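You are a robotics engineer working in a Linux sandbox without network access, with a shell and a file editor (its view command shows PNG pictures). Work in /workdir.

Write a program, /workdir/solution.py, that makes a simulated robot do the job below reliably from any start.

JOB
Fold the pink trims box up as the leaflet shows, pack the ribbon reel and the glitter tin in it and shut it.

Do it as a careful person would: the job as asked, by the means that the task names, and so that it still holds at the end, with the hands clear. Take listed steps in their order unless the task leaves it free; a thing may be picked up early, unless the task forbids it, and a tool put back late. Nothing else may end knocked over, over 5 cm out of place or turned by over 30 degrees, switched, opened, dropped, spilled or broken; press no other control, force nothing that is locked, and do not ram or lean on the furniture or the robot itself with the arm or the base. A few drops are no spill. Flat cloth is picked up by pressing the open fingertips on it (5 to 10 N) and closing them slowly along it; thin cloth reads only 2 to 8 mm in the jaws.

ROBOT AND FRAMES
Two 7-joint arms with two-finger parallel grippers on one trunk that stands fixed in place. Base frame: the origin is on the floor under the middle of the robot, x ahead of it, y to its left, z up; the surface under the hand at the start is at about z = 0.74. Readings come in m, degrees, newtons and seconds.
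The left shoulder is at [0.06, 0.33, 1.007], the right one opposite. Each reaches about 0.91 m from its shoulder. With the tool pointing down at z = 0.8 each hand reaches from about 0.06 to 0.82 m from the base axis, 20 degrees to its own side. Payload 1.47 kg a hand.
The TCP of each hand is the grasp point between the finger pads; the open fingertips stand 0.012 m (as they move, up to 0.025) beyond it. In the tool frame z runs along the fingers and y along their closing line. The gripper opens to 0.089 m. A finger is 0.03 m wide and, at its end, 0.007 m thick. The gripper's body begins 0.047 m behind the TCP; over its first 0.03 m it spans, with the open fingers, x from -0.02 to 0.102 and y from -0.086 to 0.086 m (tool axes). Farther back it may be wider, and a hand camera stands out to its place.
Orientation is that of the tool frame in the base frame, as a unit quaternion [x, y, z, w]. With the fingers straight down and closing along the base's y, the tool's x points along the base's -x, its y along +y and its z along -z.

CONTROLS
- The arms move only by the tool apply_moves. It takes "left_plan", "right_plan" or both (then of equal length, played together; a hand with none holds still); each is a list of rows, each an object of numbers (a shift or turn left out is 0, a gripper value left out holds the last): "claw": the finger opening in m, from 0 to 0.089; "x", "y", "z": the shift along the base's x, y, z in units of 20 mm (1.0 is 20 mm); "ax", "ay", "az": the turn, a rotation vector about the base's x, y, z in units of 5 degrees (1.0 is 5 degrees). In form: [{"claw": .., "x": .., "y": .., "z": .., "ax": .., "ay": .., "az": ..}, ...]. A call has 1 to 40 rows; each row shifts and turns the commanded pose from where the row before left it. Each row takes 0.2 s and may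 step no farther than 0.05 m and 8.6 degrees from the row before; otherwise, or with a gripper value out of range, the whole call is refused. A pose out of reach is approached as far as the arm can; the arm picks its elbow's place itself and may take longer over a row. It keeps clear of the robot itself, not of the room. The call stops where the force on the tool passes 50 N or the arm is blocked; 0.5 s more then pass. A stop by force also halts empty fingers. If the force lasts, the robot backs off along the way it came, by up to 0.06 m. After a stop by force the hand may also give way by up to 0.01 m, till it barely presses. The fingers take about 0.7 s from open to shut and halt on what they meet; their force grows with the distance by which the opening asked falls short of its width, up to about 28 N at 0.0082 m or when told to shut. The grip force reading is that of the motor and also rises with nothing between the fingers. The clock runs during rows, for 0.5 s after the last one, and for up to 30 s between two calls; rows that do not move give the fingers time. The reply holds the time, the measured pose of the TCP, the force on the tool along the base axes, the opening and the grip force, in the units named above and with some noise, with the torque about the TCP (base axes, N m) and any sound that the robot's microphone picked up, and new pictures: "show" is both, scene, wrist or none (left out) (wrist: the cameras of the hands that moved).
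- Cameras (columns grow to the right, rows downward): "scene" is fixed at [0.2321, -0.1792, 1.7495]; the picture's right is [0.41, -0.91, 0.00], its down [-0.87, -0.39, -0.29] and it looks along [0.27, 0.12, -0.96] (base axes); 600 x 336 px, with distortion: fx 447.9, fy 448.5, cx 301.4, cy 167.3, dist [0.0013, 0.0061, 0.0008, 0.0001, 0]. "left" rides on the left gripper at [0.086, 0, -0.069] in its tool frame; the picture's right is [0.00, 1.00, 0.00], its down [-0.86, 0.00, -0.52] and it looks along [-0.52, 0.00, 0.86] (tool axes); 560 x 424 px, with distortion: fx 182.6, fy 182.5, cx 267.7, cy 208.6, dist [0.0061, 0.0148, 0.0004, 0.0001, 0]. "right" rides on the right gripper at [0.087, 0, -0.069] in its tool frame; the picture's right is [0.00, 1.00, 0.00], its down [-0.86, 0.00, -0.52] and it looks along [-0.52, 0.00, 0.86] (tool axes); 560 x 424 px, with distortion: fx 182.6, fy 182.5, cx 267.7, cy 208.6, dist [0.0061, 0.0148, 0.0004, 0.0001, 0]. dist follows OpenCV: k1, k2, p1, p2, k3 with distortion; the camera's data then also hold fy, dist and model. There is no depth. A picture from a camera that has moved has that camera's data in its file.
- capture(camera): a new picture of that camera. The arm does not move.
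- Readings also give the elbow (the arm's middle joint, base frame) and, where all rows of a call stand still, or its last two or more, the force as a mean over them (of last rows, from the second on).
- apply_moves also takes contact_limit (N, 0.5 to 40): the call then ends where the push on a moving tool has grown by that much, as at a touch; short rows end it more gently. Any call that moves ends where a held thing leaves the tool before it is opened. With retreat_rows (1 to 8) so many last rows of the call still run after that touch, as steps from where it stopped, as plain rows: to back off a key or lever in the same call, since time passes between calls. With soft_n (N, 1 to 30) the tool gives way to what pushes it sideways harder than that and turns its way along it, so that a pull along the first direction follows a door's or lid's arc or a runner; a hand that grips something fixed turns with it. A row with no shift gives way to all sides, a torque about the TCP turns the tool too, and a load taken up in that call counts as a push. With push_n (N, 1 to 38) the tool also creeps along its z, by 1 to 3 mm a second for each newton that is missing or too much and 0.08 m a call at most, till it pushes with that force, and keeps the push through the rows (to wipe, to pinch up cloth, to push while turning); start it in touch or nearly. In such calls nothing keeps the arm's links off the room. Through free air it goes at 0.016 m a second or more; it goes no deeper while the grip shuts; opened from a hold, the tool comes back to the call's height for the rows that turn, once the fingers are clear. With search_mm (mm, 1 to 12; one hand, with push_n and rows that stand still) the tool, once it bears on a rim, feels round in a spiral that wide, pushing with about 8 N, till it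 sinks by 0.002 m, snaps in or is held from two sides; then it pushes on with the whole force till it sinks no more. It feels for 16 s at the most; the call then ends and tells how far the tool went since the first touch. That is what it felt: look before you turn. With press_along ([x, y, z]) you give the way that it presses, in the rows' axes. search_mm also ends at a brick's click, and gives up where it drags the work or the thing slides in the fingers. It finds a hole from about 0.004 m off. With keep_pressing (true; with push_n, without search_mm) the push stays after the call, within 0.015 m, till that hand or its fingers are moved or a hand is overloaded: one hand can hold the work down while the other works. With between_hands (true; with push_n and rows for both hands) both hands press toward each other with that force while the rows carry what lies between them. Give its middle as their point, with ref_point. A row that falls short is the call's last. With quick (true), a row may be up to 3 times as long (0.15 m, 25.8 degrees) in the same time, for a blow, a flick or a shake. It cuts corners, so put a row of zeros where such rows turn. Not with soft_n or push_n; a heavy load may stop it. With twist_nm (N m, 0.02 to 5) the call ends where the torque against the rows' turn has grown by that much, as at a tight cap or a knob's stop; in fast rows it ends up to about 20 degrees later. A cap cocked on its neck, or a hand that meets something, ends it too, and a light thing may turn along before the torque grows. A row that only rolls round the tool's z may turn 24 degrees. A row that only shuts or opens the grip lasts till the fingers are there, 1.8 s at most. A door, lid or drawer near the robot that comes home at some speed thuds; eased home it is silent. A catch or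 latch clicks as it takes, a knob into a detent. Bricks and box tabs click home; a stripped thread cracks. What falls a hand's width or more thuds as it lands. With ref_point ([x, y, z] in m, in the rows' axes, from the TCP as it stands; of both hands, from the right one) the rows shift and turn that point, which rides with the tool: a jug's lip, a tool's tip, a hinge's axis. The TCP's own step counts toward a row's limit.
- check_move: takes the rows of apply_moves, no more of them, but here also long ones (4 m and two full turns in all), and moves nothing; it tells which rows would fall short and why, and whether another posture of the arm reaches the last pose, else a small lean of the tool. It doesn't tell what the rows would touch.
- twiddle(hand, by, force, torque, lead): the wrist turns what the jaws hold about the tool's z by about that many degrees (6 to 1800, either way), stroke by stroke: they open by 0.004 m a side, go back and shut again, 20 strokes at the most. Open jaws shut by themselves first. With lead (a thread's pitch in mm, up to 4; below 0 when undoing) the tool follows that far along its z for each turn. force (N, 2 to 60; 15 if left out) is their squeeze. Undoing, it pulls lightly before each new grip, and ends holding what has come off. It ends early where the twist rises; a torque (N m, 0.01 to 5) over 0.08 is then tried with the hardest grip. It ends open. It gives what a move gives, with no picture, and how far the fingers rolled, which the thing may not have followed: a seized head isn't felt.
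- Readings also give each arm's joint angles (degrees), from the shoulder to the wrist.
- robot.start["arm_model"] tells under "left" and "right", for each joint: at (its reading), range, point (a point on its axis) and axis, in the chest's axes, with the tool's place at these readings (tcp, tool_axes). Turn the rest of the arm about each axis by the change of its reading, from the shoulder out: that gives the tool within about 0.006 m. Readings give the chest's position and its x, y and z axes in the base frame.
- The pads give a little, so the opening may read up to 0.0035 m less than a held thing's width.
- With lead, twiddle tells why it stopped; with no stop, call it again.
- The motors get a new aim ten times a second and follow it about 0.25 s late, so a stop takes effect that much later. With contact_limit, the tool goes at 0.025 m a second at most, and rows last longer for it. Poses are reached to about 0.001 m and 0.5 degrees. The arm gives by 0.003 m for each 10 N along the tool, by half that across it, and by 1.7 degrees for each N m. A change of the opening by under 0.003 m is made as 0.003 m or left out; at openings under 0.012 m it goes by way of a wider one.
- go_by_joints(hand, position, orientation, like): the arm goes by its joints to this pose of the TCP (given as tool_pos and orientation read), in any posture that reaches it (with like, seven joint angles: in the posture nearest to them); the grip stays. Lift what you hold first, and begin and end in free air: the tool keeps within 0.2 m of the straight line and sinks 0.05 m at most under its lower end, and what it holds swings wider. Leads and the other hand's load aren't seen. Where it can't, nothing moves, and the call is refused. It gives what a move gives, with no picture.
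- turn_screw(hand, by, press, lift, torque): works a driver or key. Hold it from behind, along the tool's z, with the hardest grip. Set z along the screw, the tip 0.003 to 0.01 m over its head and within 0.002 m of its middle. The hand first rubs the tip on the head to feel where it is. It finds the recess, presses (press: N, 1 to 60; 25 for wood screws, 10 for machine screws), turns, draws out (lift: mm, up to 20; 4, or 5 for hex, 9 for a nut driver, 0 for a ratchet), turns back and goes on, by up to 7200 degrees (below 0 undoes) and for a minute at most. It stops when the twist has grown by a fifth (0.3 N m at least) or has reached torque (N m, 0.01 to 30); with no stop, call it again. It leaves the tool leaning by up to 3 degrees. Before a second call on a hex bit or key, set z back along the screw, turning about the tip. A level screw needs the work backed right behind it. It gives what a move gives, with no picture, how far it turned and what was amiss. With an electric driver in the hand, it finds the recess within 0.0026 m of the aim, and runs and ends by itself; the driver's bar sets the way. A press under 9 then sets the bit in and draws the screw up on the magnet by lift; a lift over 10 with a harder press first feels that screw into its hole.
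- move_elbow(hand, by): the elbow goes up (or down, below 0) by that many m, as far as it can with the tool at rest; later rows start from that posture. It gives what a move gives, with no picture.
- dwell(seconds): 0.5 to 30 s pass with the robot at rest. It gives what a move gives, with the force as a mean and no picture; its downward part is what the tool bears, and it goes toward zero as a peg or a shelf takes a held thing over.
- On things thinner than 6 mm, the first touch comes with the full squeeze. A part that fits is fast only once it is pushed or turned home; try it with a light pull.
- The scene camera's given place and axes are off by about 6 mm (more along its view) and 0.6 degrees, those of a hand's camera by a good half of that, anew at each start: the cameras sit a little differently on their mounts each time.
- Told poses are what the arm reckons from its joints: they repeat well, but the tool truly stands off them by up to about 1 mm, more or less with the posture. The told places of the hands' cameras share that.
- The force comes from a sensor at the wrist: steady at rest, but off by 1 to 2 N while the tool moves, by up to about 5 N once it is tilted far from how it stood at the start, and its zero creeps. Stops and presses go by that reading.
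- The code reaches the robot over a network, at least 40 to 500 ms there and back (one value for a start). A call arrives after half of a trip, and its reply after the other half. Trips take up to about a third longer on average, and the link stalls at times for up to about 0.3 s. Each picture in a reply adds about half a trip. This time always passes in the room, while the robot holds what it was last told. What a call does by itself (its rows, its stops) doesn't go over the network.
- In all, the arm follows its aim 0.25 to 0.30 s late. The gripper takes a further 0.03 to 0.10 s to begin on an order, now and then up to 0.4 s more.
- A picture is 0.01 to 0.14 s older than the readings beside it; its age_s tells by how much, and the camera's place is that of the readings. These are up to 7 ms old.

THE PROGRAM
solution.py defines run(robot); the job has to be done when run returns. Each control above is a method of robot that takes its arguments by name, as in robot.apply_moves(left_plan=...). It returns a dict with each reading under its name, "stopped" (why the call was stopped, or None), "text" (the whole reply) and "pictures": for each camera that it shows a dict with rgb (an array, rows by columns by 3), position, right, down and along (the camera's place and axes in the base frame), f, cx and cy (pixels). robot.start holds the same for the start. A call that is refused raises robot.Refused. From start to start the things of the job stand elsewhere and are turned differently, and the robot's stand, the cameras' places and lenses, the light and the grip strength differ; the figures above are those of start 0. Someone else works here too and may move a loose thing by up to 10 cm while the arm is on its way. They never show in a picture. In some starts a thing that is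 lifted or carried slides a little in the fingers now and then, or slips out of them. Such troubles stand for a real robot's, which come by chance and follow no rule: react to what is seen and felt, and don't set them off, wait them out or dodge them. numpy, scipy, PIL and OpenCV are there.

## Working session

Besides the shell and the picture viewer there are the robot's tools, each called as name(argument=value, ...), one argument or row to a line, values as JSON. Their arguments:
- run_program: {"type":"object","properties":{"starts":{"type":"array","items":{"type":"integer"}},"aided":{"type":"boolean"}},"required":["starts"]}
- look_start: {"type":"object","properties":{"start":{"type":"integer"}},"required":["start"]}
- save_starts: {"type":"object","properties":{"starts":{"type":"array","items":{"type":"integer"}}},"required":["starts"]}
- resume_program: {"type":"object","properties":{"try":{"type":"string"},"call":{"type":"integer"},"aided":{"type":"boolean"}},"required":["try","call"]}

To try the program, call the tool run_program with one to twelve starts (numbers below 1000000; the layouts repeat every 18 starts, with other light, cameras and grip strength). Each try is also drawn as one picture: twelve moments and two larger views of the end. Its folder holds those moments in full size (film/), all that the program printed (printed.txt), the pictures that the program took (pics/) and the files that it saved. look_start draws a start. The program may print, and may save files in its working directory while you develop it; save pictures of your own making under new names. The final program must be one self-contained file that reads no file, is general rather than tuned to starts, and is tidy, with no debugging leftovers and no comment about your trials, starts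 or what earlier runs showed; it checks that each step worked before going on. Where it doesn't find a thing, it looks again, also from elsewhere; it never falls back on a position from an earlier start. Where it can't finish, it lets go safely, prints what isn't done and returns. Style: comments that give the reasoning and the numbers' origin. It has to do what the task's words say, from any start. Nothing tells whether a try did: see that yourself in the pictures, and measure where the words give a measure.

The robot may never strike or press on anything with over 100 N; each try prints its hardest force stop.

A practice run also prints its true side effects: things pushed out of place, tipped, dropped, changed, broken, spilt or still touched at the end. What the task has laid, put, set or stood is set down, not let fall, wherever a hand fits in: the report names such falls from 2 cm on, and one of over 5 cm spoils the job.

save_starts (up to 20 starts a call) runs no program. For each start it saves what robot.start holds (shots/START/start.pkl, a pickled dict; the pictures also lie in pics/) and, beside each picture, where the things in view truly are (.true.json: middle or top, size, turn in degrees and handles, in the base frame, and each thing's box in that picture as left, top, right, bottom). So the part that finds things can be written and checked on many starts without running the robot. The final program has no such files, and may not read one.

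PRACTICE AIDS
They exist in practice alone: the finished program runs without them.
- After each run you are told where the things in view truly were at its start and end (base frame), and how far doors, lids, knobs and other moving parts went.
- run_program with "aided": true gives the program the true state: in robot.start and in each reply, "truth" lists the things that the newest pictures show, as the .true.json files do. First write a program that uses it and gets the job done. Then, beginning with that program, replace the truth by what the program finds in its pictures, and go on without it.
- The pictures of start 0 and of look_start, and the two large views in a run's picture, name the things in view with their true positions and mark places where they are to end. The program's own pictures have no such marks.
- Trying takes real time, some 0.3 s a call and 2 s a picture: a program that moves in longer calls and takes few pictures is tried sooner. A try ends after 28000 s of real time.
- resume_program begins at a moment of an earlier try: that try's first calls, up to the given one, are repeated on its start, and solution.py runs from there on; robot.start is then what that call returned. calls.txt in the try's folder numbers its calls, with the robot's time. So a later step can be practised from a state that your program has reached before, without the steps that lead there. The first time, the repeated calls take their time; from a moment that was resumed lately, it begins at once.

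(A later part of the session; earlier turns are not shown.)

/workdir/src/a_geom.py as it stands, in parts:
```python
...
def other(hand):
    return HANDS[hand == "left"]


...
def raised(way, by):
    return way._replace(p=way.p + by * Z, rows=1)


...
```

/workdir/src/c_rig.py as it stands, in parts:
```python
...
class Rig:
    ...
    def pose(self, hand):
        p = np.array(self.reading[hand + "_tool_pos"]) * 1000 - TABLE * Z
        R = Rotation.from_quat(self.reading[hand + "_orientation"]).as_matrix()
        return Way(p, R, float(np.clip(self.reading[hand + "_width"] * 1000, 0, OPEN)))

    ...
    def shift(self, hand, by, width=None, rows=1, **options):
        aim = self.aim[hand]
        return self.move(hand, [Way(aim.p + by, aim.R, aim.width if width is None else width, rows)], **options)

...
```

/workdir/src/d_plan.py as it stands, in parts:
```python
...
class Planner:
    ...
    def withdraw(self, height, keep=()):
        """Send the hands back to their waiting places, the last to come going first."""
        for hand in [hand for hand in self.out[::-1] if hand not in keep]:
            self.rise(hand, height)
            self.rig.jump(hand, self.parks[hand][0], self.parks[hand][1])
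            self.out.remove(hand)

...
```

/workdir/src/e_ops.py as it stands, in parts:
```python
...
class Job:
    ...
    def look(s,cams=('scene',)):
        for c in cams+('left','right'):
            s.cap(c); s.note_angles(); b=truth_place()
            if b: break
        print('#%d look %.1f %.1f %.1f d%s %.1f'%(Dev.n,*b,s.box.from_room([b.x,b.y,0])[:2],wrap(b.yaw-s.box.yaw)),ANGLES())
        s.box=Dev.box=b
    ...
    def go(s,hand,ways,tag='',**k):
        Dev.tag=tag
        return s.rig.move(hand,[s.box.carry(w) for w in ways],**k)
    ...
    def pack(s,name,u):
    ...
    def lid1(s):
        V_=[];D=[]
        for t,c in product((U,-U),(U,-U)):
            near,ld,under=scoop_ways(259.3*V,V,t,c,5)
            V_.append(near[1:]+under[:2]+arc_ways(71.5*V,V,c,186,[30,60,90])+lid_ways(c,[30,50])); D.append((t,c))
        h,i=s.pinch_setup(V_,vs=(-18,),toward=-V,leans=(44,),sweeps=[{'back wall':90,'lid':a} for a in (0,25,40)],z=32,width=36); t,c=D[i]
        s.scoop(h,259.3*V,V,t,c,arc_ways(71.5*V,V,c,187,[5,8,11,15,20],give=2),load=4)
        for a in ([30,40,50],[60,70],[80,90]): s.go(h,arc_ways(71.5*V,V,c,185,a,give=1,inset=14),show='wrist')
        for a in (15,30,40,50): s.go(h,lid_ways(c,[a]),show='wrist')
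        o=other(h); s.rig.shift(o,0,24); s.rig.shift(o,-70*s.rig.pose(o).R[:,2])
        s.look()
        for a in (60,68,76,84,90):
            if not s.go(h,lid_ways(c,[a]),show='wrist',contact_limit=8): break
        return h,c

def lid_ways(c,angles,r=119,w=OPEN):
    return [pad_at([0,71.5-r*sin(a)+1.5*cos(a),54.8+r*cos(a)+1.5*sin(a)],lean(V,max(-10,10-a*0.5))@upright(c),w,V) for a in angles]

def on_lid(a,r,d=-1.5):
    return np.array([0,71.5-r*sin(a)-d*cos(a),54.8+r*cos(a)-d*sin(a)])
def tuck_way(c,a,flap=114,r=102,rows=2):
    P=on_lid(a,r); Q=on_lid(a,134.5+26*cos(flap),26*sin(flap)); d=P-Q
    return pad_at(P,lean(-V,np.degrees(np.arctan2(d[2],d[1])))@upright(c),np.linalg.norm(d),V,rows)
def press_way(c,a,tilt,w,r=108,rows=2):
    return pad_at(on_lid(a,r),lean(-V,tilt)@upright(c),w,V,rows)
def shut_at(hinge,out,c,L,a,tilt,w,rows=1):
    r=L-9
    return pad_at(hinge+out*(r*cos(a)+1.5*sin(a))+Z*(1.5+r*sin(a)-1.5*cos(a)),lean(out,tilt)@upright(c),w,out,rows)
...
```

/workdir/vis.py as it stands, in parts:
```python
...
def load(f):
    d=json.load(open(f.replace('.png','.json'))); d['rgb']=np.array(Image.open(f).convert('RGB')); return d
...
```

```bash
cd /workdir; grep -n "plan\|look" runs/049_start0/printed.txt | cut -c1-170; sed -n '20,30p' runs/049_start0/printed.txt | cut -c1-200
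```

```text
1:plan right var 0 sw 0 0 score 31 stand [ 44.6 209.5   8.7] z[-53.   0. -85.] x[ 42.  87. -26.]
3:#213 look 452.3 -95.3 -179.6 d[-1.4  4. ] 0.1 IW=98 LBE=85 LS=89 RBE=87 RFE=90 RLW=1 RS=89
9:#222 look 449.7 -95.3 -179.2 d[ 2.6 -0. ] 0.4 IW=98 LBE=85 LLW=100 LS=89 RBE=87 RFE=90 RLW=1 RS=89
10:plan left var 2 sw 0 0 score 19 stand [-51.  206.7  10.7] z[ 26. -46. -85.] x[  7.  89. -46.]
12:#232 look 448.8 -90.3 -179.0 d[ 0.9 -5. ] 0.2 IW=98 LBE=85 LLW=87 LS=89 RBE=87 RFE=90 RLW=1 RS=89 WT=81
19:#242 look 450.7 -90.3 -178.9 d[-1.9  0.1] 0.2 FW=90 IW=98 LBE=85 LLW=87 LS=89 RLW=100 RS=89 WT=81
20:plan right var 0 sw -35 0 score 25 stand [ 16.  139.5  10.8] z[-69.   0. -72.] x[ 36.  87. -35.]
22:#252 look 451.8 -93.2 -178.6 d[-1.1  2.9] 0.3 FW=90 IW=98 LBE=85 LLW=87 LS=89 RBE=87 RLW=100 RS=89 WT=81
28:#261 look 451.2 -92.4 -178.3 d[ 0.6 -0.8] 0.3 IW=98 LBE=85 LLW=87 LS=89 LF=99 RBE=87 RFE=90 RLW=100 RS=89 WT=81
39:plan right var 3 sw -35 0 score 25 stand [ 91.5 -17.6  31.5] z[  0.  69. -72.] x[  0. -72. -69.]
40:#283 look 449.7 -90.2 -178.8 d[ 1.5 -2.3] -0.5 FW=90 IW=98 LBE=85 LFE=90 LS=89 RBE=87 RFE=90 RLW=100 RS=89 WT=81
42:#288 look 449.1 -89.5 -178.9 d[ 0.5 -0.7] -0.1 FW=90 IW=98 LFE=90 LLW=87 LF=99 RBE=87 RFE=90 RLW=100 RS=90 WT=81
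52:#301 look 448.7 -87.2 -178.8 d[ 0.4 -2.4] 0.1 BW=90 FW=90 IW=98 LFE=90 LLW=87 LS=89 lid=48 LF=99 RBE=90 RLW=100 RS=90 WT=81
plan right var 0 sw -35 0 score 25 stand [ 16.  139.5  10.8] z[-69.   0. -72.] x[ 36.  87. -35.]
#249 hold l tip[ 14.7 142.    8.1] e[-1.9  2.3 -0.1] F[ 1.3 -2.9 22. ] w0
#252 look 451.8 -93.2 -178.6 d[-1.1  2.9] 0.3 FW=90 IW=98 LBE=85 LLW=87 LS=89 RBE=87 RLW=100 RS=89 WT=81
#254 load r tip[ -4.3 259.9   9.4] e[-0.6  5.8  0.7] F[-0.2  9.   1.7] w89
#255 scoop r tip[ -0.7 242.6  44.9] e[-0.6  2.3 -0. ] F[0.8 4.2 0.6] w89 IW=98 LBE=85 LLW=87 LS=89 LF=50 RBE=87 RFE=90 RLW=100 RS=89 WT=81
#256 fold r tip[ -0.4 197.   50.7] e[-0.4  1.3  0.8] F[0.2 3.  0.7] w89 IW=98 LBE=85 LLW=87 LS=89 LF=124 RBE=87 RFE=90 RLW=100 RS=89 WT=81
#258  r tip[  0.2 225.2  15.7] e[0.2 2.5 9.1] F[0.4 0.9 2. ] w0 :: stopped in row 6 (right hand): the held thing left the tool; the commanded pose is now the measured one
#259  r tip[ -0.7 223.2   7.8] e[-0.6  0.4  4.2] F[ 3.6  0.1 10. ] w0 IW=98 LBE=85 LLW=87 LS=89 LF=172 RBE=87 RFE=90 RLW=100 RS=89 WT=81
#261 look 451.2 -92.4 -178.3 d[ 0.6 -0.8] 0.3 IW=98 LBE=85 LLW=87 LS=89 LF=99 RBE=87 RFE=90 RLW=100 RS=89 WT=81
pack left 35.0 1
#267 grip l tip[   1.  -238.3    9.1] e[-0.2 -0.7  0.1] F[-0.4  0.5 -0.3] w52
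```

```bash
cd /workdir; python3 - <<'E'
s=open('src/e_ops.py').read()
old=s[s.index("        o=other(h); s.rig.shift(o,0,24)"):s.index("        return h,c\n")]
new='''        o=other(h); s.rig.shift(o,0,24); s.rig.shift(o,-70*s.rig.pose(o).R[:,2]); s.rig.shift(o,s.box.R@[0,-120,40]); s.plan.withdraw(100,keep=(h,))
        s.look()
'''
s=s.replace(old,new)
s=s.replace("        return h,c\n","""        return h,c
    def lid2(j,h,c):
        j.go(h,[press_way(c,58,10,OPEN,102)],show='wrist')
        j.go(h,[press_way(c,64,15,w,102,1) for w in (80,70,60,50)],show='wrist')
        for a in (64,70,75): j.go(h,[tuck_way(c,a,108)],show='wrist')
        j.go(h,[press_way(c,76,12,w,102,1) for w in (45,55,65,75,89)],show='wrist')
        for a in (80,84,87,90,92): j.go(h,[press_way(c,a,25,OPEN,112)],show='wrist')
""",1)
open('src/e_ops.py','w').write(s)
E
cat > solution.py <<'E'
import sys,os,json; sys.path.insert(0,'/workdir/src')
from e_ops import *
def run(robot):
    j=Job(robot,257,out=('left','right'),angles={'left front ear':90,'right front ear':90,'front wall':90,'wall top':81})
    for q in json.load(open('/workdir/shots/0/pics/000_scene.true.json'))['things']:
        if q['name'] in('ribbon reel','glitter tin'): Dev.truth[q['name']]=q
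    h='right'; R=j.box.R.T@j.rig.pose(h).R; c=U*np.sign(R[0,0]); hinge=FLAP_HINGE*V
    j.go(h,[shut_at(hinge,V,c,44.2,a,10,0,2) for a in (135,150)]); j.go(h,[shut_at(hinge,V,c,44.2,152,10,0,20)],show='wrist')
    j.go(h,[shut_at(hinge,V,c,44.2,a,10,0,2) for a in (130,110,100,90,80)]+[raised(shut_at(hinge,V,c,44.2,70,10,0),60)]); j.look()
    j.pack('ribbon reel',36); j.pack('glitter tin',-36)
    h,c=j.lid1(); j.lid2(h,c)
    robot.dwell(seconds=2)
    j.rig.shift(h,10*Z,rows=3,show='wrist'); j.rig.shift(h,20*Z,rows=3,show='wrist'); j.rig.shift(h,80*Z,rows=3,show='wrist')
E
```

```text
(no output)
```

resume_program(
  try="049_start0",
  call=257,
  aided=true,
)

```text
start 0: the program ran to its end; ended at 623 s after 61 calls; force stops 0; side effects: none; picture: runs/051_start0/film.png
truly, at the start (base frame, m): pink trims box middle [0.537, -0.191, 0.741], turned 168.0 degrees; ribbon reel middle [0.443, 0.145, 0.755], turned -130.0 degrees; pink trims box inside top [0.536, -0.193, 0.743], turned 168.0 degrees; glitter tin middle [0.512, 0.087, 0.754], turned -130.0 degrees; pink trims box left lid wing middle [0.6, -0.404, 0.741], turned to 0.0 degrees (shut 90.0, open 0.0); pink trims box lid middle [0.496, -0.378, 0.741], turned to 0.0 degrees (shut 90.0, open 0.0); pink trims box back wall middle [0.516, -0.287, 0.741], turned to -0.0 degrees (shut 90.0, open 0.0); pink trims box left back ear middle [0.631, -0.312, 0.741], turned to 0.0 degrees (shut 90.0, open 0.0); pink trims box lid flap middle [0.477, -0.465, 0.741], turned to 0.0 degrees (shut 90.0, open 0.0); pink trims box right lid wing middle [0.391, -0.359, 0.741], turned to 0.0 degrees (shut 90.0, open 0.0); pink trims box left side middle [0.652, -0.217, 0.741], turned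 to -0.0 degrees (shut 90.0, open 0.0); ribbon board middle [0.477, 0.116, 0.743], turned -130.0 degrees; pink trims box right back ear middle [0.4, -0.262, 0.741], turned to 0.0 degrees (shut 90.0, open 0.0); pink trims box right side middle [0.421, -0.166, 0.741], turned to -0.0 degrees (shut 90.0, open 0.0); trims box leaflet middle [0.807, -0.179, 0.873], turned -92.0 degrees; pink trims box right front ear middle [0.442, -0.071, 0.741], turned to -0.0 degrees (shut 90.0, open 0.0)
truly, at the end (base frame, m): pink trims box middle [0.447, -0.078, 0.741], turned -178.0 degrees; ribbon reel middle [0.413, -0.084, 0.752], turned -129.0 degrees; pink trims box inside top [0.447, -0.079, 0.743], turned -178.0 degrees; glitter tin middle [0.486, -0.081, 0.751], turned -130.0 degrees; pink trims box lid flap middle [0.445, -0.02, 0.805], turned to 93.9 degrees (shut 90.0, open 0.0); pink trims box wall top middle [0.445, -0.009, 0.795], turned to 81.0 degrees (shut 90.0, open 0.0); pink trims box lid middle [0.447, -0.088, 0.811], turned to 79.5 degrees (shut 90.0, open 0.0); pink trims box inner wall middle [0.445, -0.013, 0.769], turned to 98.2 degrees (shut 90.0, open 0.0); pink trims box front wall middle [0.445, -0.006, 0.768], turned to 89.5 degrees (shut 90.0, open 0.0); pink trims box left front ear middle [0.507, -0.007, 0.768], turned to 89.6 degrees (shut 90.0, open 0.0); pink trims box right lid wing middle [0.364, -0.083, 0.792], turned to 100.3 degrees (shut 90.0, open 0.0); pink trims box left lid wing middle [0.535, -0.077, 0.792], turned to 88.0 degrees (shut 90.0, open 0.0); pink trims box left side middle [0.539, -0.075, 0.768], turned to 89.4 degrees (shut 90.0, open 0.0); pink trims box right side middle [0.355, -0.08, 0.768], turned to 89.7 degrees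 (shut 90.0, open 0.0); ribbon board middle [0.477, 0.116, 0.743], turned -130.0 degrees; pink trims box back wall middle [0.449, -0.151, 0.768], turned to 86.4 degrees (shut 90.0, open 0.0)
truly, parts that move: pink trims box left lid wing turns from 90 (shut) to 0 (open) degrees: 0 at the start, 0 to 172 on the way, 88 at the end; pink trims box lid turns from 90 (shut) to 0 (open) degrees: 0 at the start, 0 to 91.4 on the way, 79.5 at the end; pink trims box back wall turns from 90 (shut) to 0 (open) degrees: -0 at the start, -0.1 to 90.5 on the way, 86.4 at the end; pink trims box left back ear turns from 90 (shut) to 0 (open) degrees: 0 at the start, 0 to 90 on the way, 89.9 at the end; pink trims box lid flap turns from 90 (shut) to 0 (open) degrees: 0 at the start, 0 to 157.6 on the way, 93.9 at the end; pink trims box right lid wing turns from 90 (shut) to 0 (open) degrees: 0 at the start, 0 to 172 on the way, 100.3 at the end; pink trims box left side turns from 90 (shut) to 0 (open) degrees: -0 at the start, -0 to 89.4 on the way, 89.4 at the end; pink trims box right back ear turns from 90 (shut) to 0 (open) degrees: 0 at the start, 0 to 90 on the way, 89.6 at the end
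 LLW=87 LS=89 lid=28 LF=83 RBE=90 RLW=100 RS=90 WT=81
#297  r tip[ -0.6 -47.1 139.3] e[-0.7  0.4  0.1] F[-0.6  0.7  0.4] w89 BW=90 FW=90 IW=98 LFE=90 LLW=87 LS=89 lid=38 LF=83 RBE=90 RLW=100 RS=90 WT=81
#298  r tip[ -0.1 -62.  125.2] e[-0.1  0.3  0.5] F[1.1 1.6 2.2] w89 BW=90 FW=90 IW=98 LFE=90 LLW=87 LS=89 lid=48 LF=83 RBE=90 RLW=100 RS=90 WT=81
#303 look 449.2 -85.0 -178.6 d[ 0.4 -5.1] 0.2 BW=90 FW=90 IW=98 LBE=90 LFE=90 LLW=87 LS=89 lid=47 LF=83 RLW=100 RS=90 WT=81
#304  r tip[ -0.5 -58.2 102.5] e[-0.4 -0.4  0.1] F[ 0.1 -0.6  1.4] w89 BW=90 FW=90 IW=98 LFE=90 LLW=87 LS=89 lid=57 LF=83 RBE=90 RLW=100 RS=90 WT=81
#305  r tip[ -0.3 -43.8  94.3] e[-0.2 -0.1 -0.1] F[ 0.3 -1.1  1.3] w50 BW=90 FW=90 IW=98 LFE=90 LLW=87 LS=89 lid=63 LF=88 RBE=90 RLW=100 RS=90 WT=81
#306  r tip[ -0.2 -36.2  94.2] e[-0.2  0.1 -0.3] F[-0.6 -1.1  1.3] w36 BW=90 FW=90 IW=98 LBE=90 LFE=90 LLW=87 LS=89 lid=64 LF=104 RLW=100 RS=90 WT=81
#307  r tip[  0.3 -39.5  82.7] e[ 0.3  0.2 -0.3] F[ 0.8 -1.   0.7] w36 BW=90 FW=90 IW=98 LBE=90 LFE=90 LLW=87 LS=89 lid=70 LF=102 RLW=100 RS=90 WT=81
#308  r tip[  0.3 -41.6  72.5] e[ 0.2  0.3 -0.6] F[ 0.9 -0.7  1. ] w36 BW=90 FW=90 IW=98 LBE=90 LFE=90 LLW=87 LS=89 lid=75 LF=100 RLW=100 RS=90 WT=81
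#309  r tip[  0.  -70.1  71.4] e[ 0.   0.6 -0.3] F[ 0.5 -0.7  0.8] w89 BW=90 FW=90 IW=98 LFE=90 LLW=87 LS=89 lid=76 LF=98 RLW=100 RS=90 WT=81
#310  r tip[ -0.5 -78.4  57.3] e[-0.4  0.5  0.3] F[ 0.5 -0.5  1.1] w89 BW=90 FW=90 IW=98 LFE=90 LLW=88 LS=89 lid=78 LF=98 RLW=100 RS=90 WT=81
#311  r tip[ -0.2 -79.8  49.6] e[-0.2  0.2  0.4] F[ 0.3 -0.9  1.9] w89 BW=90 FW=90 IW=98 LFE=90 LLW=88 LS=89 lid=82 LF=96 RLW=100 RS=90 WT=81
#312  r tip[ -0.2 -80.   43.1] e[-0.4  0.4 -0.3] F[ 0.1 -1.   1.3] w89 BW=90 FW=90 IW=98 LFE=90 LLW=88 LS=89 lid=86 LF=94 RLW=100 RS=90 WT=81
#313  r tip[ -0.4 -80.2  37.3] e[-0.5  0.4 -0.1] F[ 0.7 -0.6  1.4] w89 BW=90 FW=90 IW=98 LFE=90 LLW=88 LS=89 lid=89 LF=91 RLW=100 RS=90 WT=81
#314  r tip[ -0.4 -80.4  33.7] e[-0.5  0.2  0.1] F[ 0.3 -0.9  1.6] w89 BW=90 FW=90 IW=98 LBE=90 LFE=90 LLW=88 LS=89 lid=91 RLW=100 RS=90 WT=81
#315  r tip[ -0.  -80.2  42.8] e[-0.2  0.4 -0.6] F[-0.  -0.8  0.3] w88 BW=87 FW=90 IW=98 LFE=90 LLW=88 LS=89 lid=89 LF=90 RLW=100 RS=90 WT=81
#316  r tip[  0.1 -79.6  63.6] e[-0.1  1.   0.2] F[ 0.2 -0.7  0.2] w88 BW=86 FW=90 IW=98 LFE=90 LLW=88 LS=89 lid=80 LF=94 RLW=100 RS=90 WT=81
#317  r tip[  0.4 -79.7 142.9] e[ 0.2  0.9 -0.5] F[ 0.5 -0.4  0.2] w88 BW=86 FW=90 IW=98 LFE=90 LLW=88 LS=89 lid=80 LF=94 RLW=100 RS=90 WT=81
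```

```bash
cd /workdir; cat > solution.py <<'E'
import sys,os,json; sys.path.insert(0,'/workdir/src')
from e_ops import *
def run(robot):
    j=Job(robot,314,out=('right',))
    h='right'; R=j.box.R.T@j.rig.pose(h).R; c=U*np.sign(R[0,0])
    Dev.loud=True
    for a in (93,94,96,98): j.go(h,[press_way(c,a,25,OPEN,112)],show='wrist')
    j.go(h,[press_way(c,92,25,OPEN,112)],show='wrist')
    for t in (2,8,20,30):
        r=robot.dwell(seconds=t); print(t,r['right_wrist_force'])
    for a in (90,88,86,84,82,80): 
        j.go(h,[press_way(c,a,25,OPEN,112)],show='wrist'); print(robot.dwell(seconds=1.5)['right_wrist_force'])
    j.rig.shift(h,80*Z,rows=3,show='wrist'); print(robot.dwell(seconds=1.5)['right_wrist_force'])
    robot.dwell(seconds=20); j.look()
E
```

```text
(no output)
```

resume_program(
  try="051_start0",
  call=314,
  aided=true,
)

```text
start 0: the program ran to its end; ended at 733 s after 25 calls; force stops 0; side effects: none; picture: runs/052_start0/film.png
truly, at the start (base frame, m): pink trims box middle [0.537, -0.191, 0.741], turned 168.0 degrees; ribbon reel middle [0.443, 0.145, 0.755], turned -130.0 degrees; pink trims box inside top [0.536, -0.193, 0.743], turned 168.0 degrees; glitter tin middle [0.512, 0.087, 0.754], turned -130.0 degrees; pink trims box left lid wing middle [0.6, -0.404, 0.741], turned to 0.0 degrees (shut 90.0, open 0.0); pink trims box lid middle [0.496, -0.378, 0.741], turned to 0.0 degrees (shut 90.0, open 0.0); pink trims box back wall middle [0.516, -0.287, 0.741], turned to -0.0 degrees (shut 90.0, open 0.0); pink trims box left back ear middle [0.631, -0.312, 0.741], turned to 0.0 degrees (shut 90.0, open 0.0); pink trims box lid flap middle [0.477, -0.465, 0.741], turned to 0.0 degrees (shut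 90.0, open 0.0); pink trims box right lid wing middle [0.391, -0.359, 0.741], turned to 0.0 degrees (shut 90.0, open 0.0); pink trims box left side middle [0.652, -0.217, 0.741], turned to -0.0 degrees (shut 90.0, open 0.0); ribbon board middle [0.477, 0.116, 0.743], turned -130.0 degrees; pink trims box right back ear middle [0.4, -0.262, 0.741], turned to 0.0 degrees (shut 90.0, open 0.0); pink trims box right side middle [0.421, -0.166, 0.741], turned to -0.0 degrees (shut 90.0, open 0.0); trims box leaflet middle [0.807, -0.179, 0.873], turned -92.0 degrees; pink trims box right front ear middle [0.442, -0.071, 0.741], turned to -0.0 degrees (shut 90.0, open 0.0)
truly, at the end (base frame, m): pink trims box middle [0.446, -0.076, 0.741], turned -178.0 degrees; pink trims box wall top middle [0.444, -0.008, 0.795], turned to 81.0 degrees (shut 90.0, open 0.0); pink trims box lid flap middle [0.444, -0.016, 0.779], turned to 89.7 degrees (shut 90.0, open 0.0); pink trims box inner wall middle [0.444, -0.011, 0.769], turned to 98.1 degrees (shut 90.0, open 0.0); pink trims box front wall middle [0.444, -0.004, 0.768], turned to 89.5 degrees (shut 90.0, open 0.0); pink trims box lid middle [0.447, -0.083, 0.798], turned to 89.6 degrees (shut 90.0, open 0.0); pink trims box right lid wing middle [0.363, -0.082, 0.778], turned to 100.2 degrees (shut 90.0, open 0.0); pink trims box left lid wing middle [0.534, -0.076, 0.778], turned to 88.1 degrees (shut 90.0, open 0.0); pink trims box right side middle [0.355, -0.079, 0.768], turned to 89.4 degrees (shut 90.0, open 0.0); pink trims box left side middle [0.538, -0.073, 0.768], turned to 89.4 degrees (shut 90.0, open 0.0); ribbon board middle [0.477, 0.116, 0.743], turned -130.0 degrees; pink trims box back wall middle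 [0.449, -0.149, 0.768], turned to 87.4 degrees (shut 90.0, open 0.0); pink trims box right back ear middle [0.386, -0.147, 0.768], turned to 89.4 degrees (shut 90.0, open 0.0); pink trims box left back ear middle [0.511, -0.142, 0.768], turned to 89.4 degrees (shut 90.0, open 0.0); trims box leaflet middle [0.807, -0.179, 0.873], turned -92.0 degrees
truly, parts that move: pink trims box left lid wing turns from 90 (shut) to 0 (open) degrees: 0 at the start, 0 to 88.1 on the way, 88.1 at the end; pink trims box lid turns from 90 (shut) to 0 (open) degrees: 0 at the start, 0 to 92.5 on the way, 89.6 at the end; pink trims box back wall turns from 90 (shut) to 0 (open) degrees: -0 at the start, -0.1 to 90.5 on the way, 87.4 at the end; pink trims box left back ear turns from 90 (shut) to 0 (open) degrees: 0 at the start, 0 to 89.4 on the way, 89.4 at the end; pink trims box lid flap turns from 90 (shut) to 0 (open) degrees: 0 at the start, 0 to 157.6 on the way, 89.7 at the end; pink trims box right lid wing turns from 90 (shut) to 0 (open) degrees: 0 at the start, 0 to 100.5 on the way, 100.2 at the end; pink trims box left side turns from 90 (shut) to 0 (open) degrees: -0 at the start, -0 to 89.5 on the way, 89.4 at the end; pink trims box right back ear turns from 90 (shut) to 0 (open) degrees: 0 at the start, 0 to 90 on the way, 89.4 at the end
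#315  r tip[  0.  -80.9  31.4] e[ 0.1 -0.1 -0.3] F[0.  0.1 1.1] w89 BW=90 FW=90 IW=98 LFE=90 LLW=88 LS=90 lid=92 LF=88 RLW=100 RS=90 WT=81
#316  r tip[ -0.1 -80.9  30.9] e[-0.  -0.3  1.2] F[0.6 0.4 3.7] w89 BW=90 FW=90 IW=98 LFE=90 LLW=88 LS=90 lid=92 LF=88 RLW=100 RS=90 WT=81
#317  r tip[  0.  -80.8  30.8] e[ 0.1 -0.5  5. ] F[ 3.2  1.9 10.6] w89 BW=90 FW=90 IW=98 LFE=90 LLW=88 LS=90 lid=92 LF=88 RLW=100 RS=90 WT=81
#318  r tip[ -0.1 -80.9  30.3] e[-0.  -1.   8.3] F[ 4.6  2.4 17.7] w89 BW=90 FW=90 IW=98 LFE=90 LLW=88 LS=90 lid=92 LF=88 RLW=100 RS=90 WT=81
#319  r tip[  0.1 -80.7  33.6] e[0.2 0.1 0.1] F[ 0.3 -0.8  0.6] w89 BW=89 FW=90 IW=98 LFE=90 LLW=88 LS=90 lid=92 LF=88 RLW=100 RS=90 WT=81
2 [-0.7, 0.8, 0.9]
8 [-0.5, 0.8, 0.8]
20 [-0.5, 0.9, 0.9]
30 [-0.3, 0.9, 0.6]
#320  r tip[  0.2 -80.7  37.2] e[ 0.2  0.2 -0.3] F[-0.2 -1.   0.2] w89 BW=88 FW=90 IW=98 LFE=90 LLW=88 LS=90 lid=92 LF=88 RLW=100 RS=90 WT=81
[0.3, 0.6, 0.2]
#321  r tip[  0.3 -80.7  40.7] e[ 0.3 -0.1 -0.4] F[-0.  -0.8 -0.2] w88 BW=88 FW=90 IW=98 LFE=90 LLW=88 LS=90 lid=91 LF=89 RLW=100 RS=90 WT=81
[0.0, 0.8, -0.1]
#322  r tip[  0.  -80.6  45.7] e[ 0.1 -0.2  0.6] F[-0.  -1.   0.1] w88 BW=87 FW=90 IW=98 LFE=90 LLW=88 LS=89 lid=90 LF=90 RLW=100 RS=89 WT=81
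[-0.2, 0.8, -0.2]
#323  r tip[  0.3 -80.   48.8] e[ 0.3 -0.  -0.1] F[ 0.3 -0.8 -0.4] w88 BW=87 FW=90 IW=98 LFE=90 LLW=88 LS=89 lid=90 LF=90 RLW=100 RS=89 WT=81
[-0.2, 0.7, -0.3]
#324  r tip[  0.2 -80.1  53.2] e[ 0.2 -0.5  0.3] F[ 0.1 -1.2 -0.2] w88 BW=87 FW=90 IW=98 LFE=90 LLW=88 LS=89 lid=90 LF=90 RLW=100 RS=89 WT=81
[-0.2, 1.1, -0.3]
#325  r tip[ -0.4 -78.7  56.5] e[-0.4  0.1 -0.2] F[-0.  -1.1 -0.3] w88 BW=87 FW=90 IW=98 LFE=90 LLW=88 LS=89 lid=90 LF=90 RLW=100 RS=89 WT=81
[0.1, 1.1, -0.6]
#326  r tip[  0.8 -78.6 137.3] e[0.8 0.2 0.6] F[-0.2 -0.9  0.1] w88 BW=87 FW=90 IW=98 LFE=90 LLW=88 LS=89 lid=90 LF=90 RLW=100 RS=89 WT=81
[0.0, 0.6, -0.2]
#327 look 446.4 -76.2 -178.1 d[ 0.7 -1.3] 0.3 BW=87 FW=90 IW=98 LBE=89 LFE=90 LLW=88 LS=89 lid=90 LF=90 RBE=89 RLW=100 RS=89 WT=81
```

View /workdir/runs/052_start0/film.png

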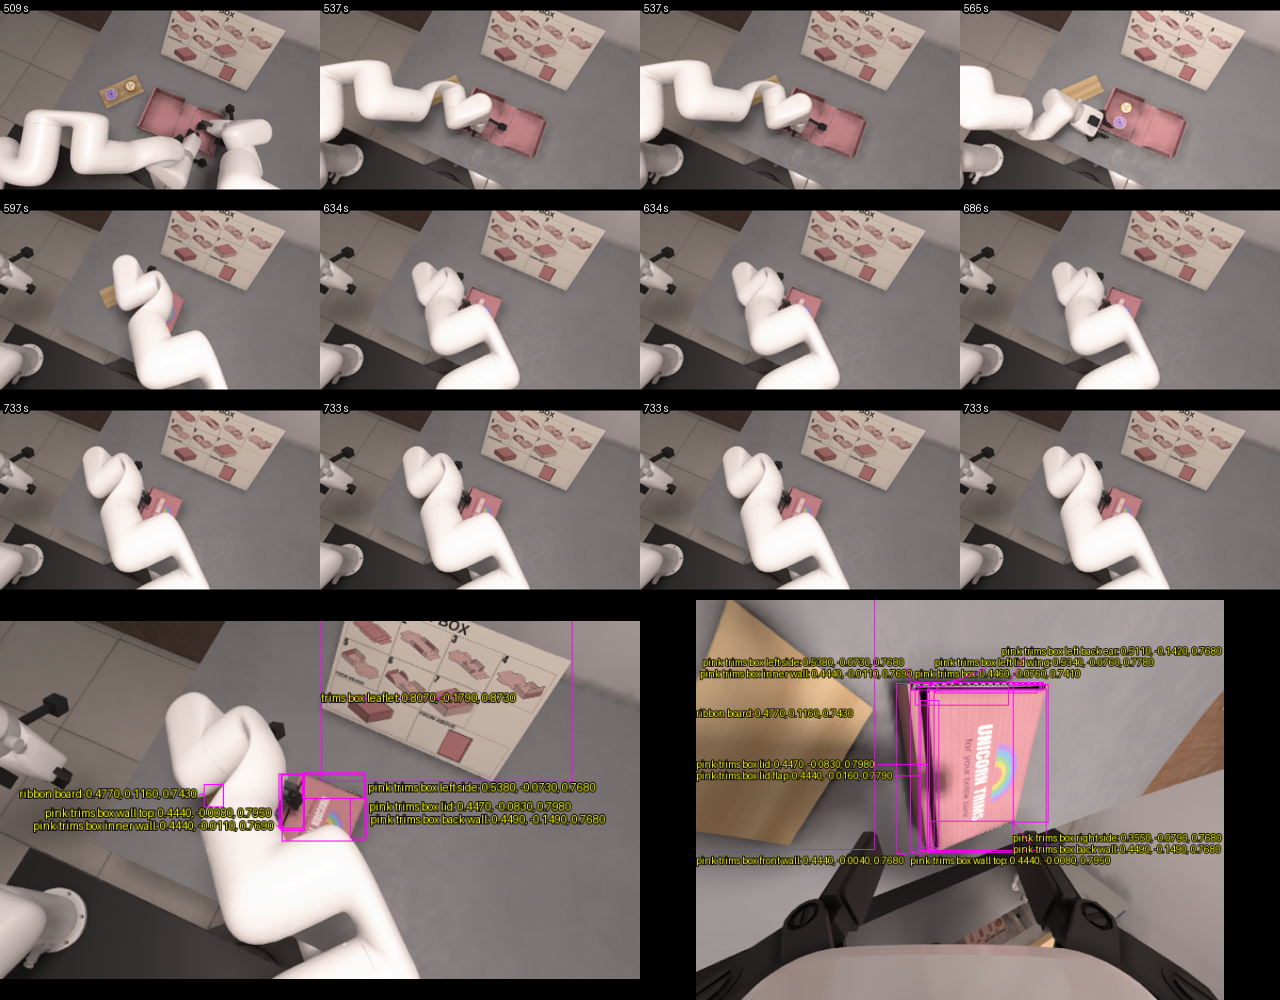

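```bash
cd /workdir
python3 - <<'E'
from PIL import Image
ims=[Image.open(f'shots/{i}/pics/000_scene.png') for i in range(18)]
W=Image.new('RGB',(4*450,5*252))
for i,m in enumerate(ims): W.paste(m.resize((450,252),Image.LANCZOS),((i%4)*450,(i//4)*252))
W.save('tmp/all_scene.png')
E
cat vis.py; cat runs/052_start0/pics/$(ls runs/052_start0/pics | grep json | tail -1); ls runs/052_start0 runs/052_start0/pics | head -30
```

```text
import numpy as np, json, cv2
from PIL import Image
def load(f):
    d=json.load(open(f.replace('.png','.json'))); d['rgb']=np.array(Image.open(f).convert('RGB')); return d
def project(c,P):
    P=np.asarray(P,float)-np.array(c['position'])
    z=P@np.array(c['along']); x=P@np.array(c['right'])/z; y=P@np.array(c['down'])/z
    k1,k2,p1,p2,k3=c['dist']; r2=x*x+y*y; g=1+k1*r2+k2*r2**2+k3*r2**3
    xd=x*g+2*p1*x*y+p2*(r2+2*x*x); yd=y*g+p1*(r2+2*y*y)+2*p2*x*y
    uv=np.stack([c['f']*xd+c['cx'],c['fy']*yd+c['cy']],-1)
    uv[z<=0.005]=-1e4
    return uv
def ortho(c,centre,yaw,xr,yr,res,z=0.743):
    xs=np.arange(xr[0],xr[1],res); ys=np.arange(yr[1],yr[0],-res)
    X,Y=np.meshgrid(xs,ys); a=np.radians(yaw)
    P=np.stack([centre[0]+np.cos(a)*X-np.sin(a)*Y,centre[1]+np.sin(a)*X+np.cos(a)*Y,np.full_like(X,z)],-1)
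    uv=project(c,P).astype(np.float32)
    return cv2.remap(c['rgb'],uv[...,0],uv[...,1],cv2.INTER_CUBIC)
def grid(im,xr,yr,res,step=0.02):
    im=im.copy()
    for x in np.arange(np.ceil(xr[0]/step)*step,xr[1],step):
        u=int(round((x-xr[0])/res)); im[::4,min(u,im.shape[1]-1)]=(0,0,255); cv2.putText(im,'%d'%round(x*1000),(u,12),0,0.4,(255,255,0))
    for y in np.arange(np.ceil(yr[0]/step)*step,yr[1],step):
        v=int(round((yr[1]-y)/res)); im[min(v,im.shape[0]-1),::4]=(0,0,255); cv2.putText(im,'%d'%round(y*1000),(0,v),0,0.4,(255,255,0))
    return im
{"position": [0.2321, -0.1792, 1.7495], "right": [0.409, -0.9125, 0.0], "down": [-0.8721, -0.3909, -0.2944], "along": [0.2686, 0.1204, -0.9557], "f": 447.9, "cx": 301.4, "cy": 167.3, "fy": 448.5, "dist": [0.0013, 0.0061, 0.0008, 0.0001, 0], "model": "radial", "age_s": 0.094}runs/052_start0:
calls.txt
film
film.png
pics
printed.txt
solution.py

runs/052_start0/pics:
378_right.json
378_right.png
379_right.json
379_right.png
380_right.json
380_right.png
381_right.json
381_right.png
382_right.json
382_right.png
383_right.json
383_right.png
390_right.json
390_right.png
392_right.json
392_right.png
394_right.json
394_right.png
396_right.json
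396_right.png
398_right.json
```

View /workdir/tmp/all_scene.png

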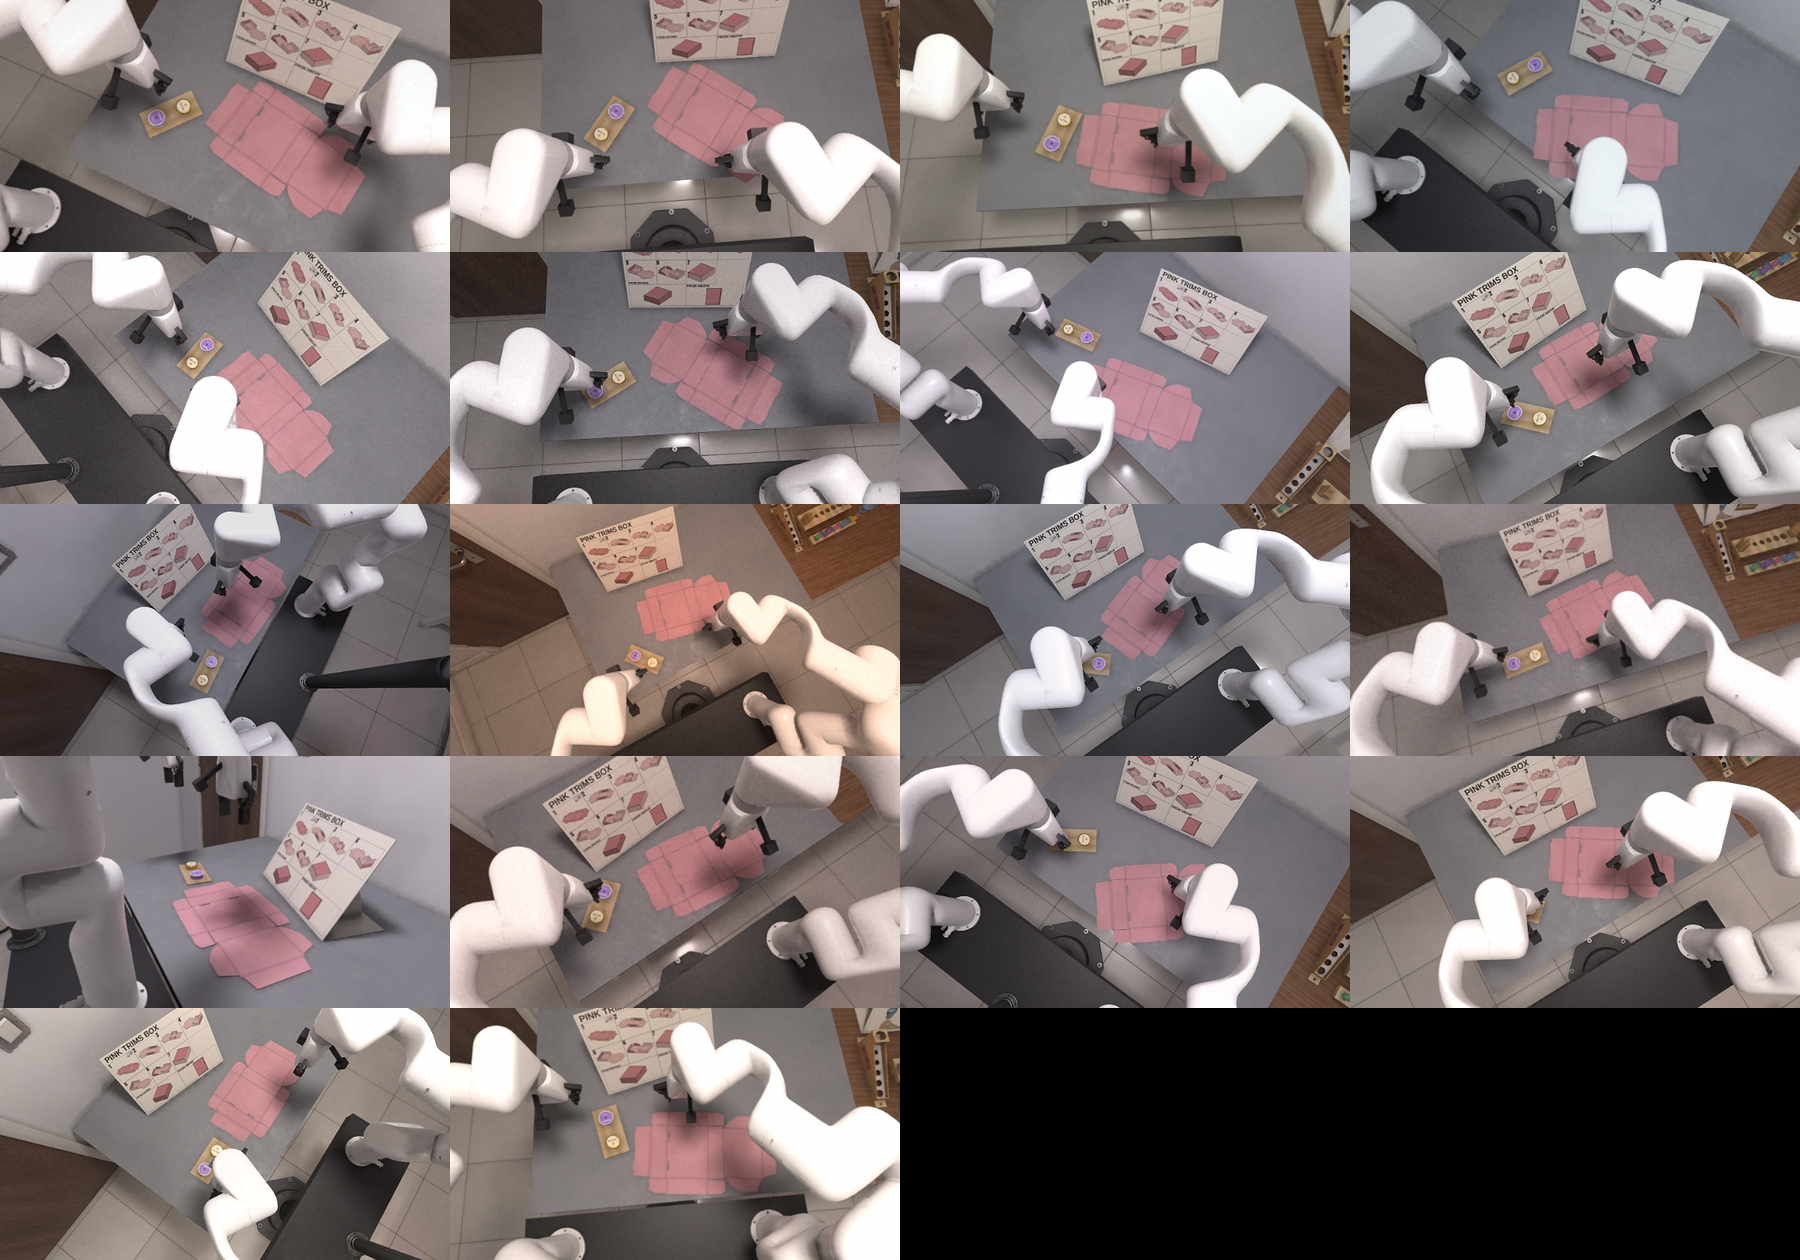

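```bash
cd /workdir; ls runs/051_start0/pics | grep png | tr '\n' ' '; echo; ls runs/034_start0/pics | grep png | tr '\n' ' '; cat mont.py
```

```text
318_right.png 320_scene.png 330_left.png 339_left.png 343_scene.png 348_scene.png 351_right.png 352_right.png 353_right.png 354_right.png 355_right.png 356_right.png 357_right.png 358_right.png 363_scene.png 364_right.png 365_right.png 366_right.png 367_right.png 368_right.png 369_right.png 370_right.png 371_right.png 372_right.png 373_right.png 374_right.png 376_right.png 377_right.png 378_right.png 
094_scene.png 107_scene.png 108_right.png 112_scene.png 124_scene.png 125_left.png 128_scene.png 138_scene.png 139_left.png 142_scene.png 153_scene.png 156_left.png 157_left.png 158_left.png 159_left.png 160_left.png 161_left.png 162_left.png 164_left.png 165_left.png 166_left.png 167_left.png 168_left.png import sys
from PIL import Image, ImageDraw
def mont(files,out,cols=3,scale=1,flip=False):
    ims=[Image.open(f).convert('RGB') for f in files]
    if flip: ims=[i.rotate(180) for i in ims]
    ims=[i.resize((int(i.width*scale),int(i.height*scale)),Image.LANCZOS) for i in ims]
    w=max(i.width for i in ims);h=max(i.height for i in ims)
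    W=Image.new('RGB',(w*min(cols,len(ims)),h*((len(ims)+cols-1)//cols)))
    for k,i in enumerate(ims):
        d=ImageDraw.Draw(i); d.text((3,3),files[k].split('/')[-1],fill=(255,255,0))
        W.paste(i,((k%cols)*w,(k//cols)*h))
    W.save(out)
if __name__=='__main__':
    out,cols,scale,flip=sys.argv[1],int(sys.argv[2]),float(sys.argv[3]),int(sys.argv[4])
    mont(sys.argv[5:],out,cols,scale,flip)
```

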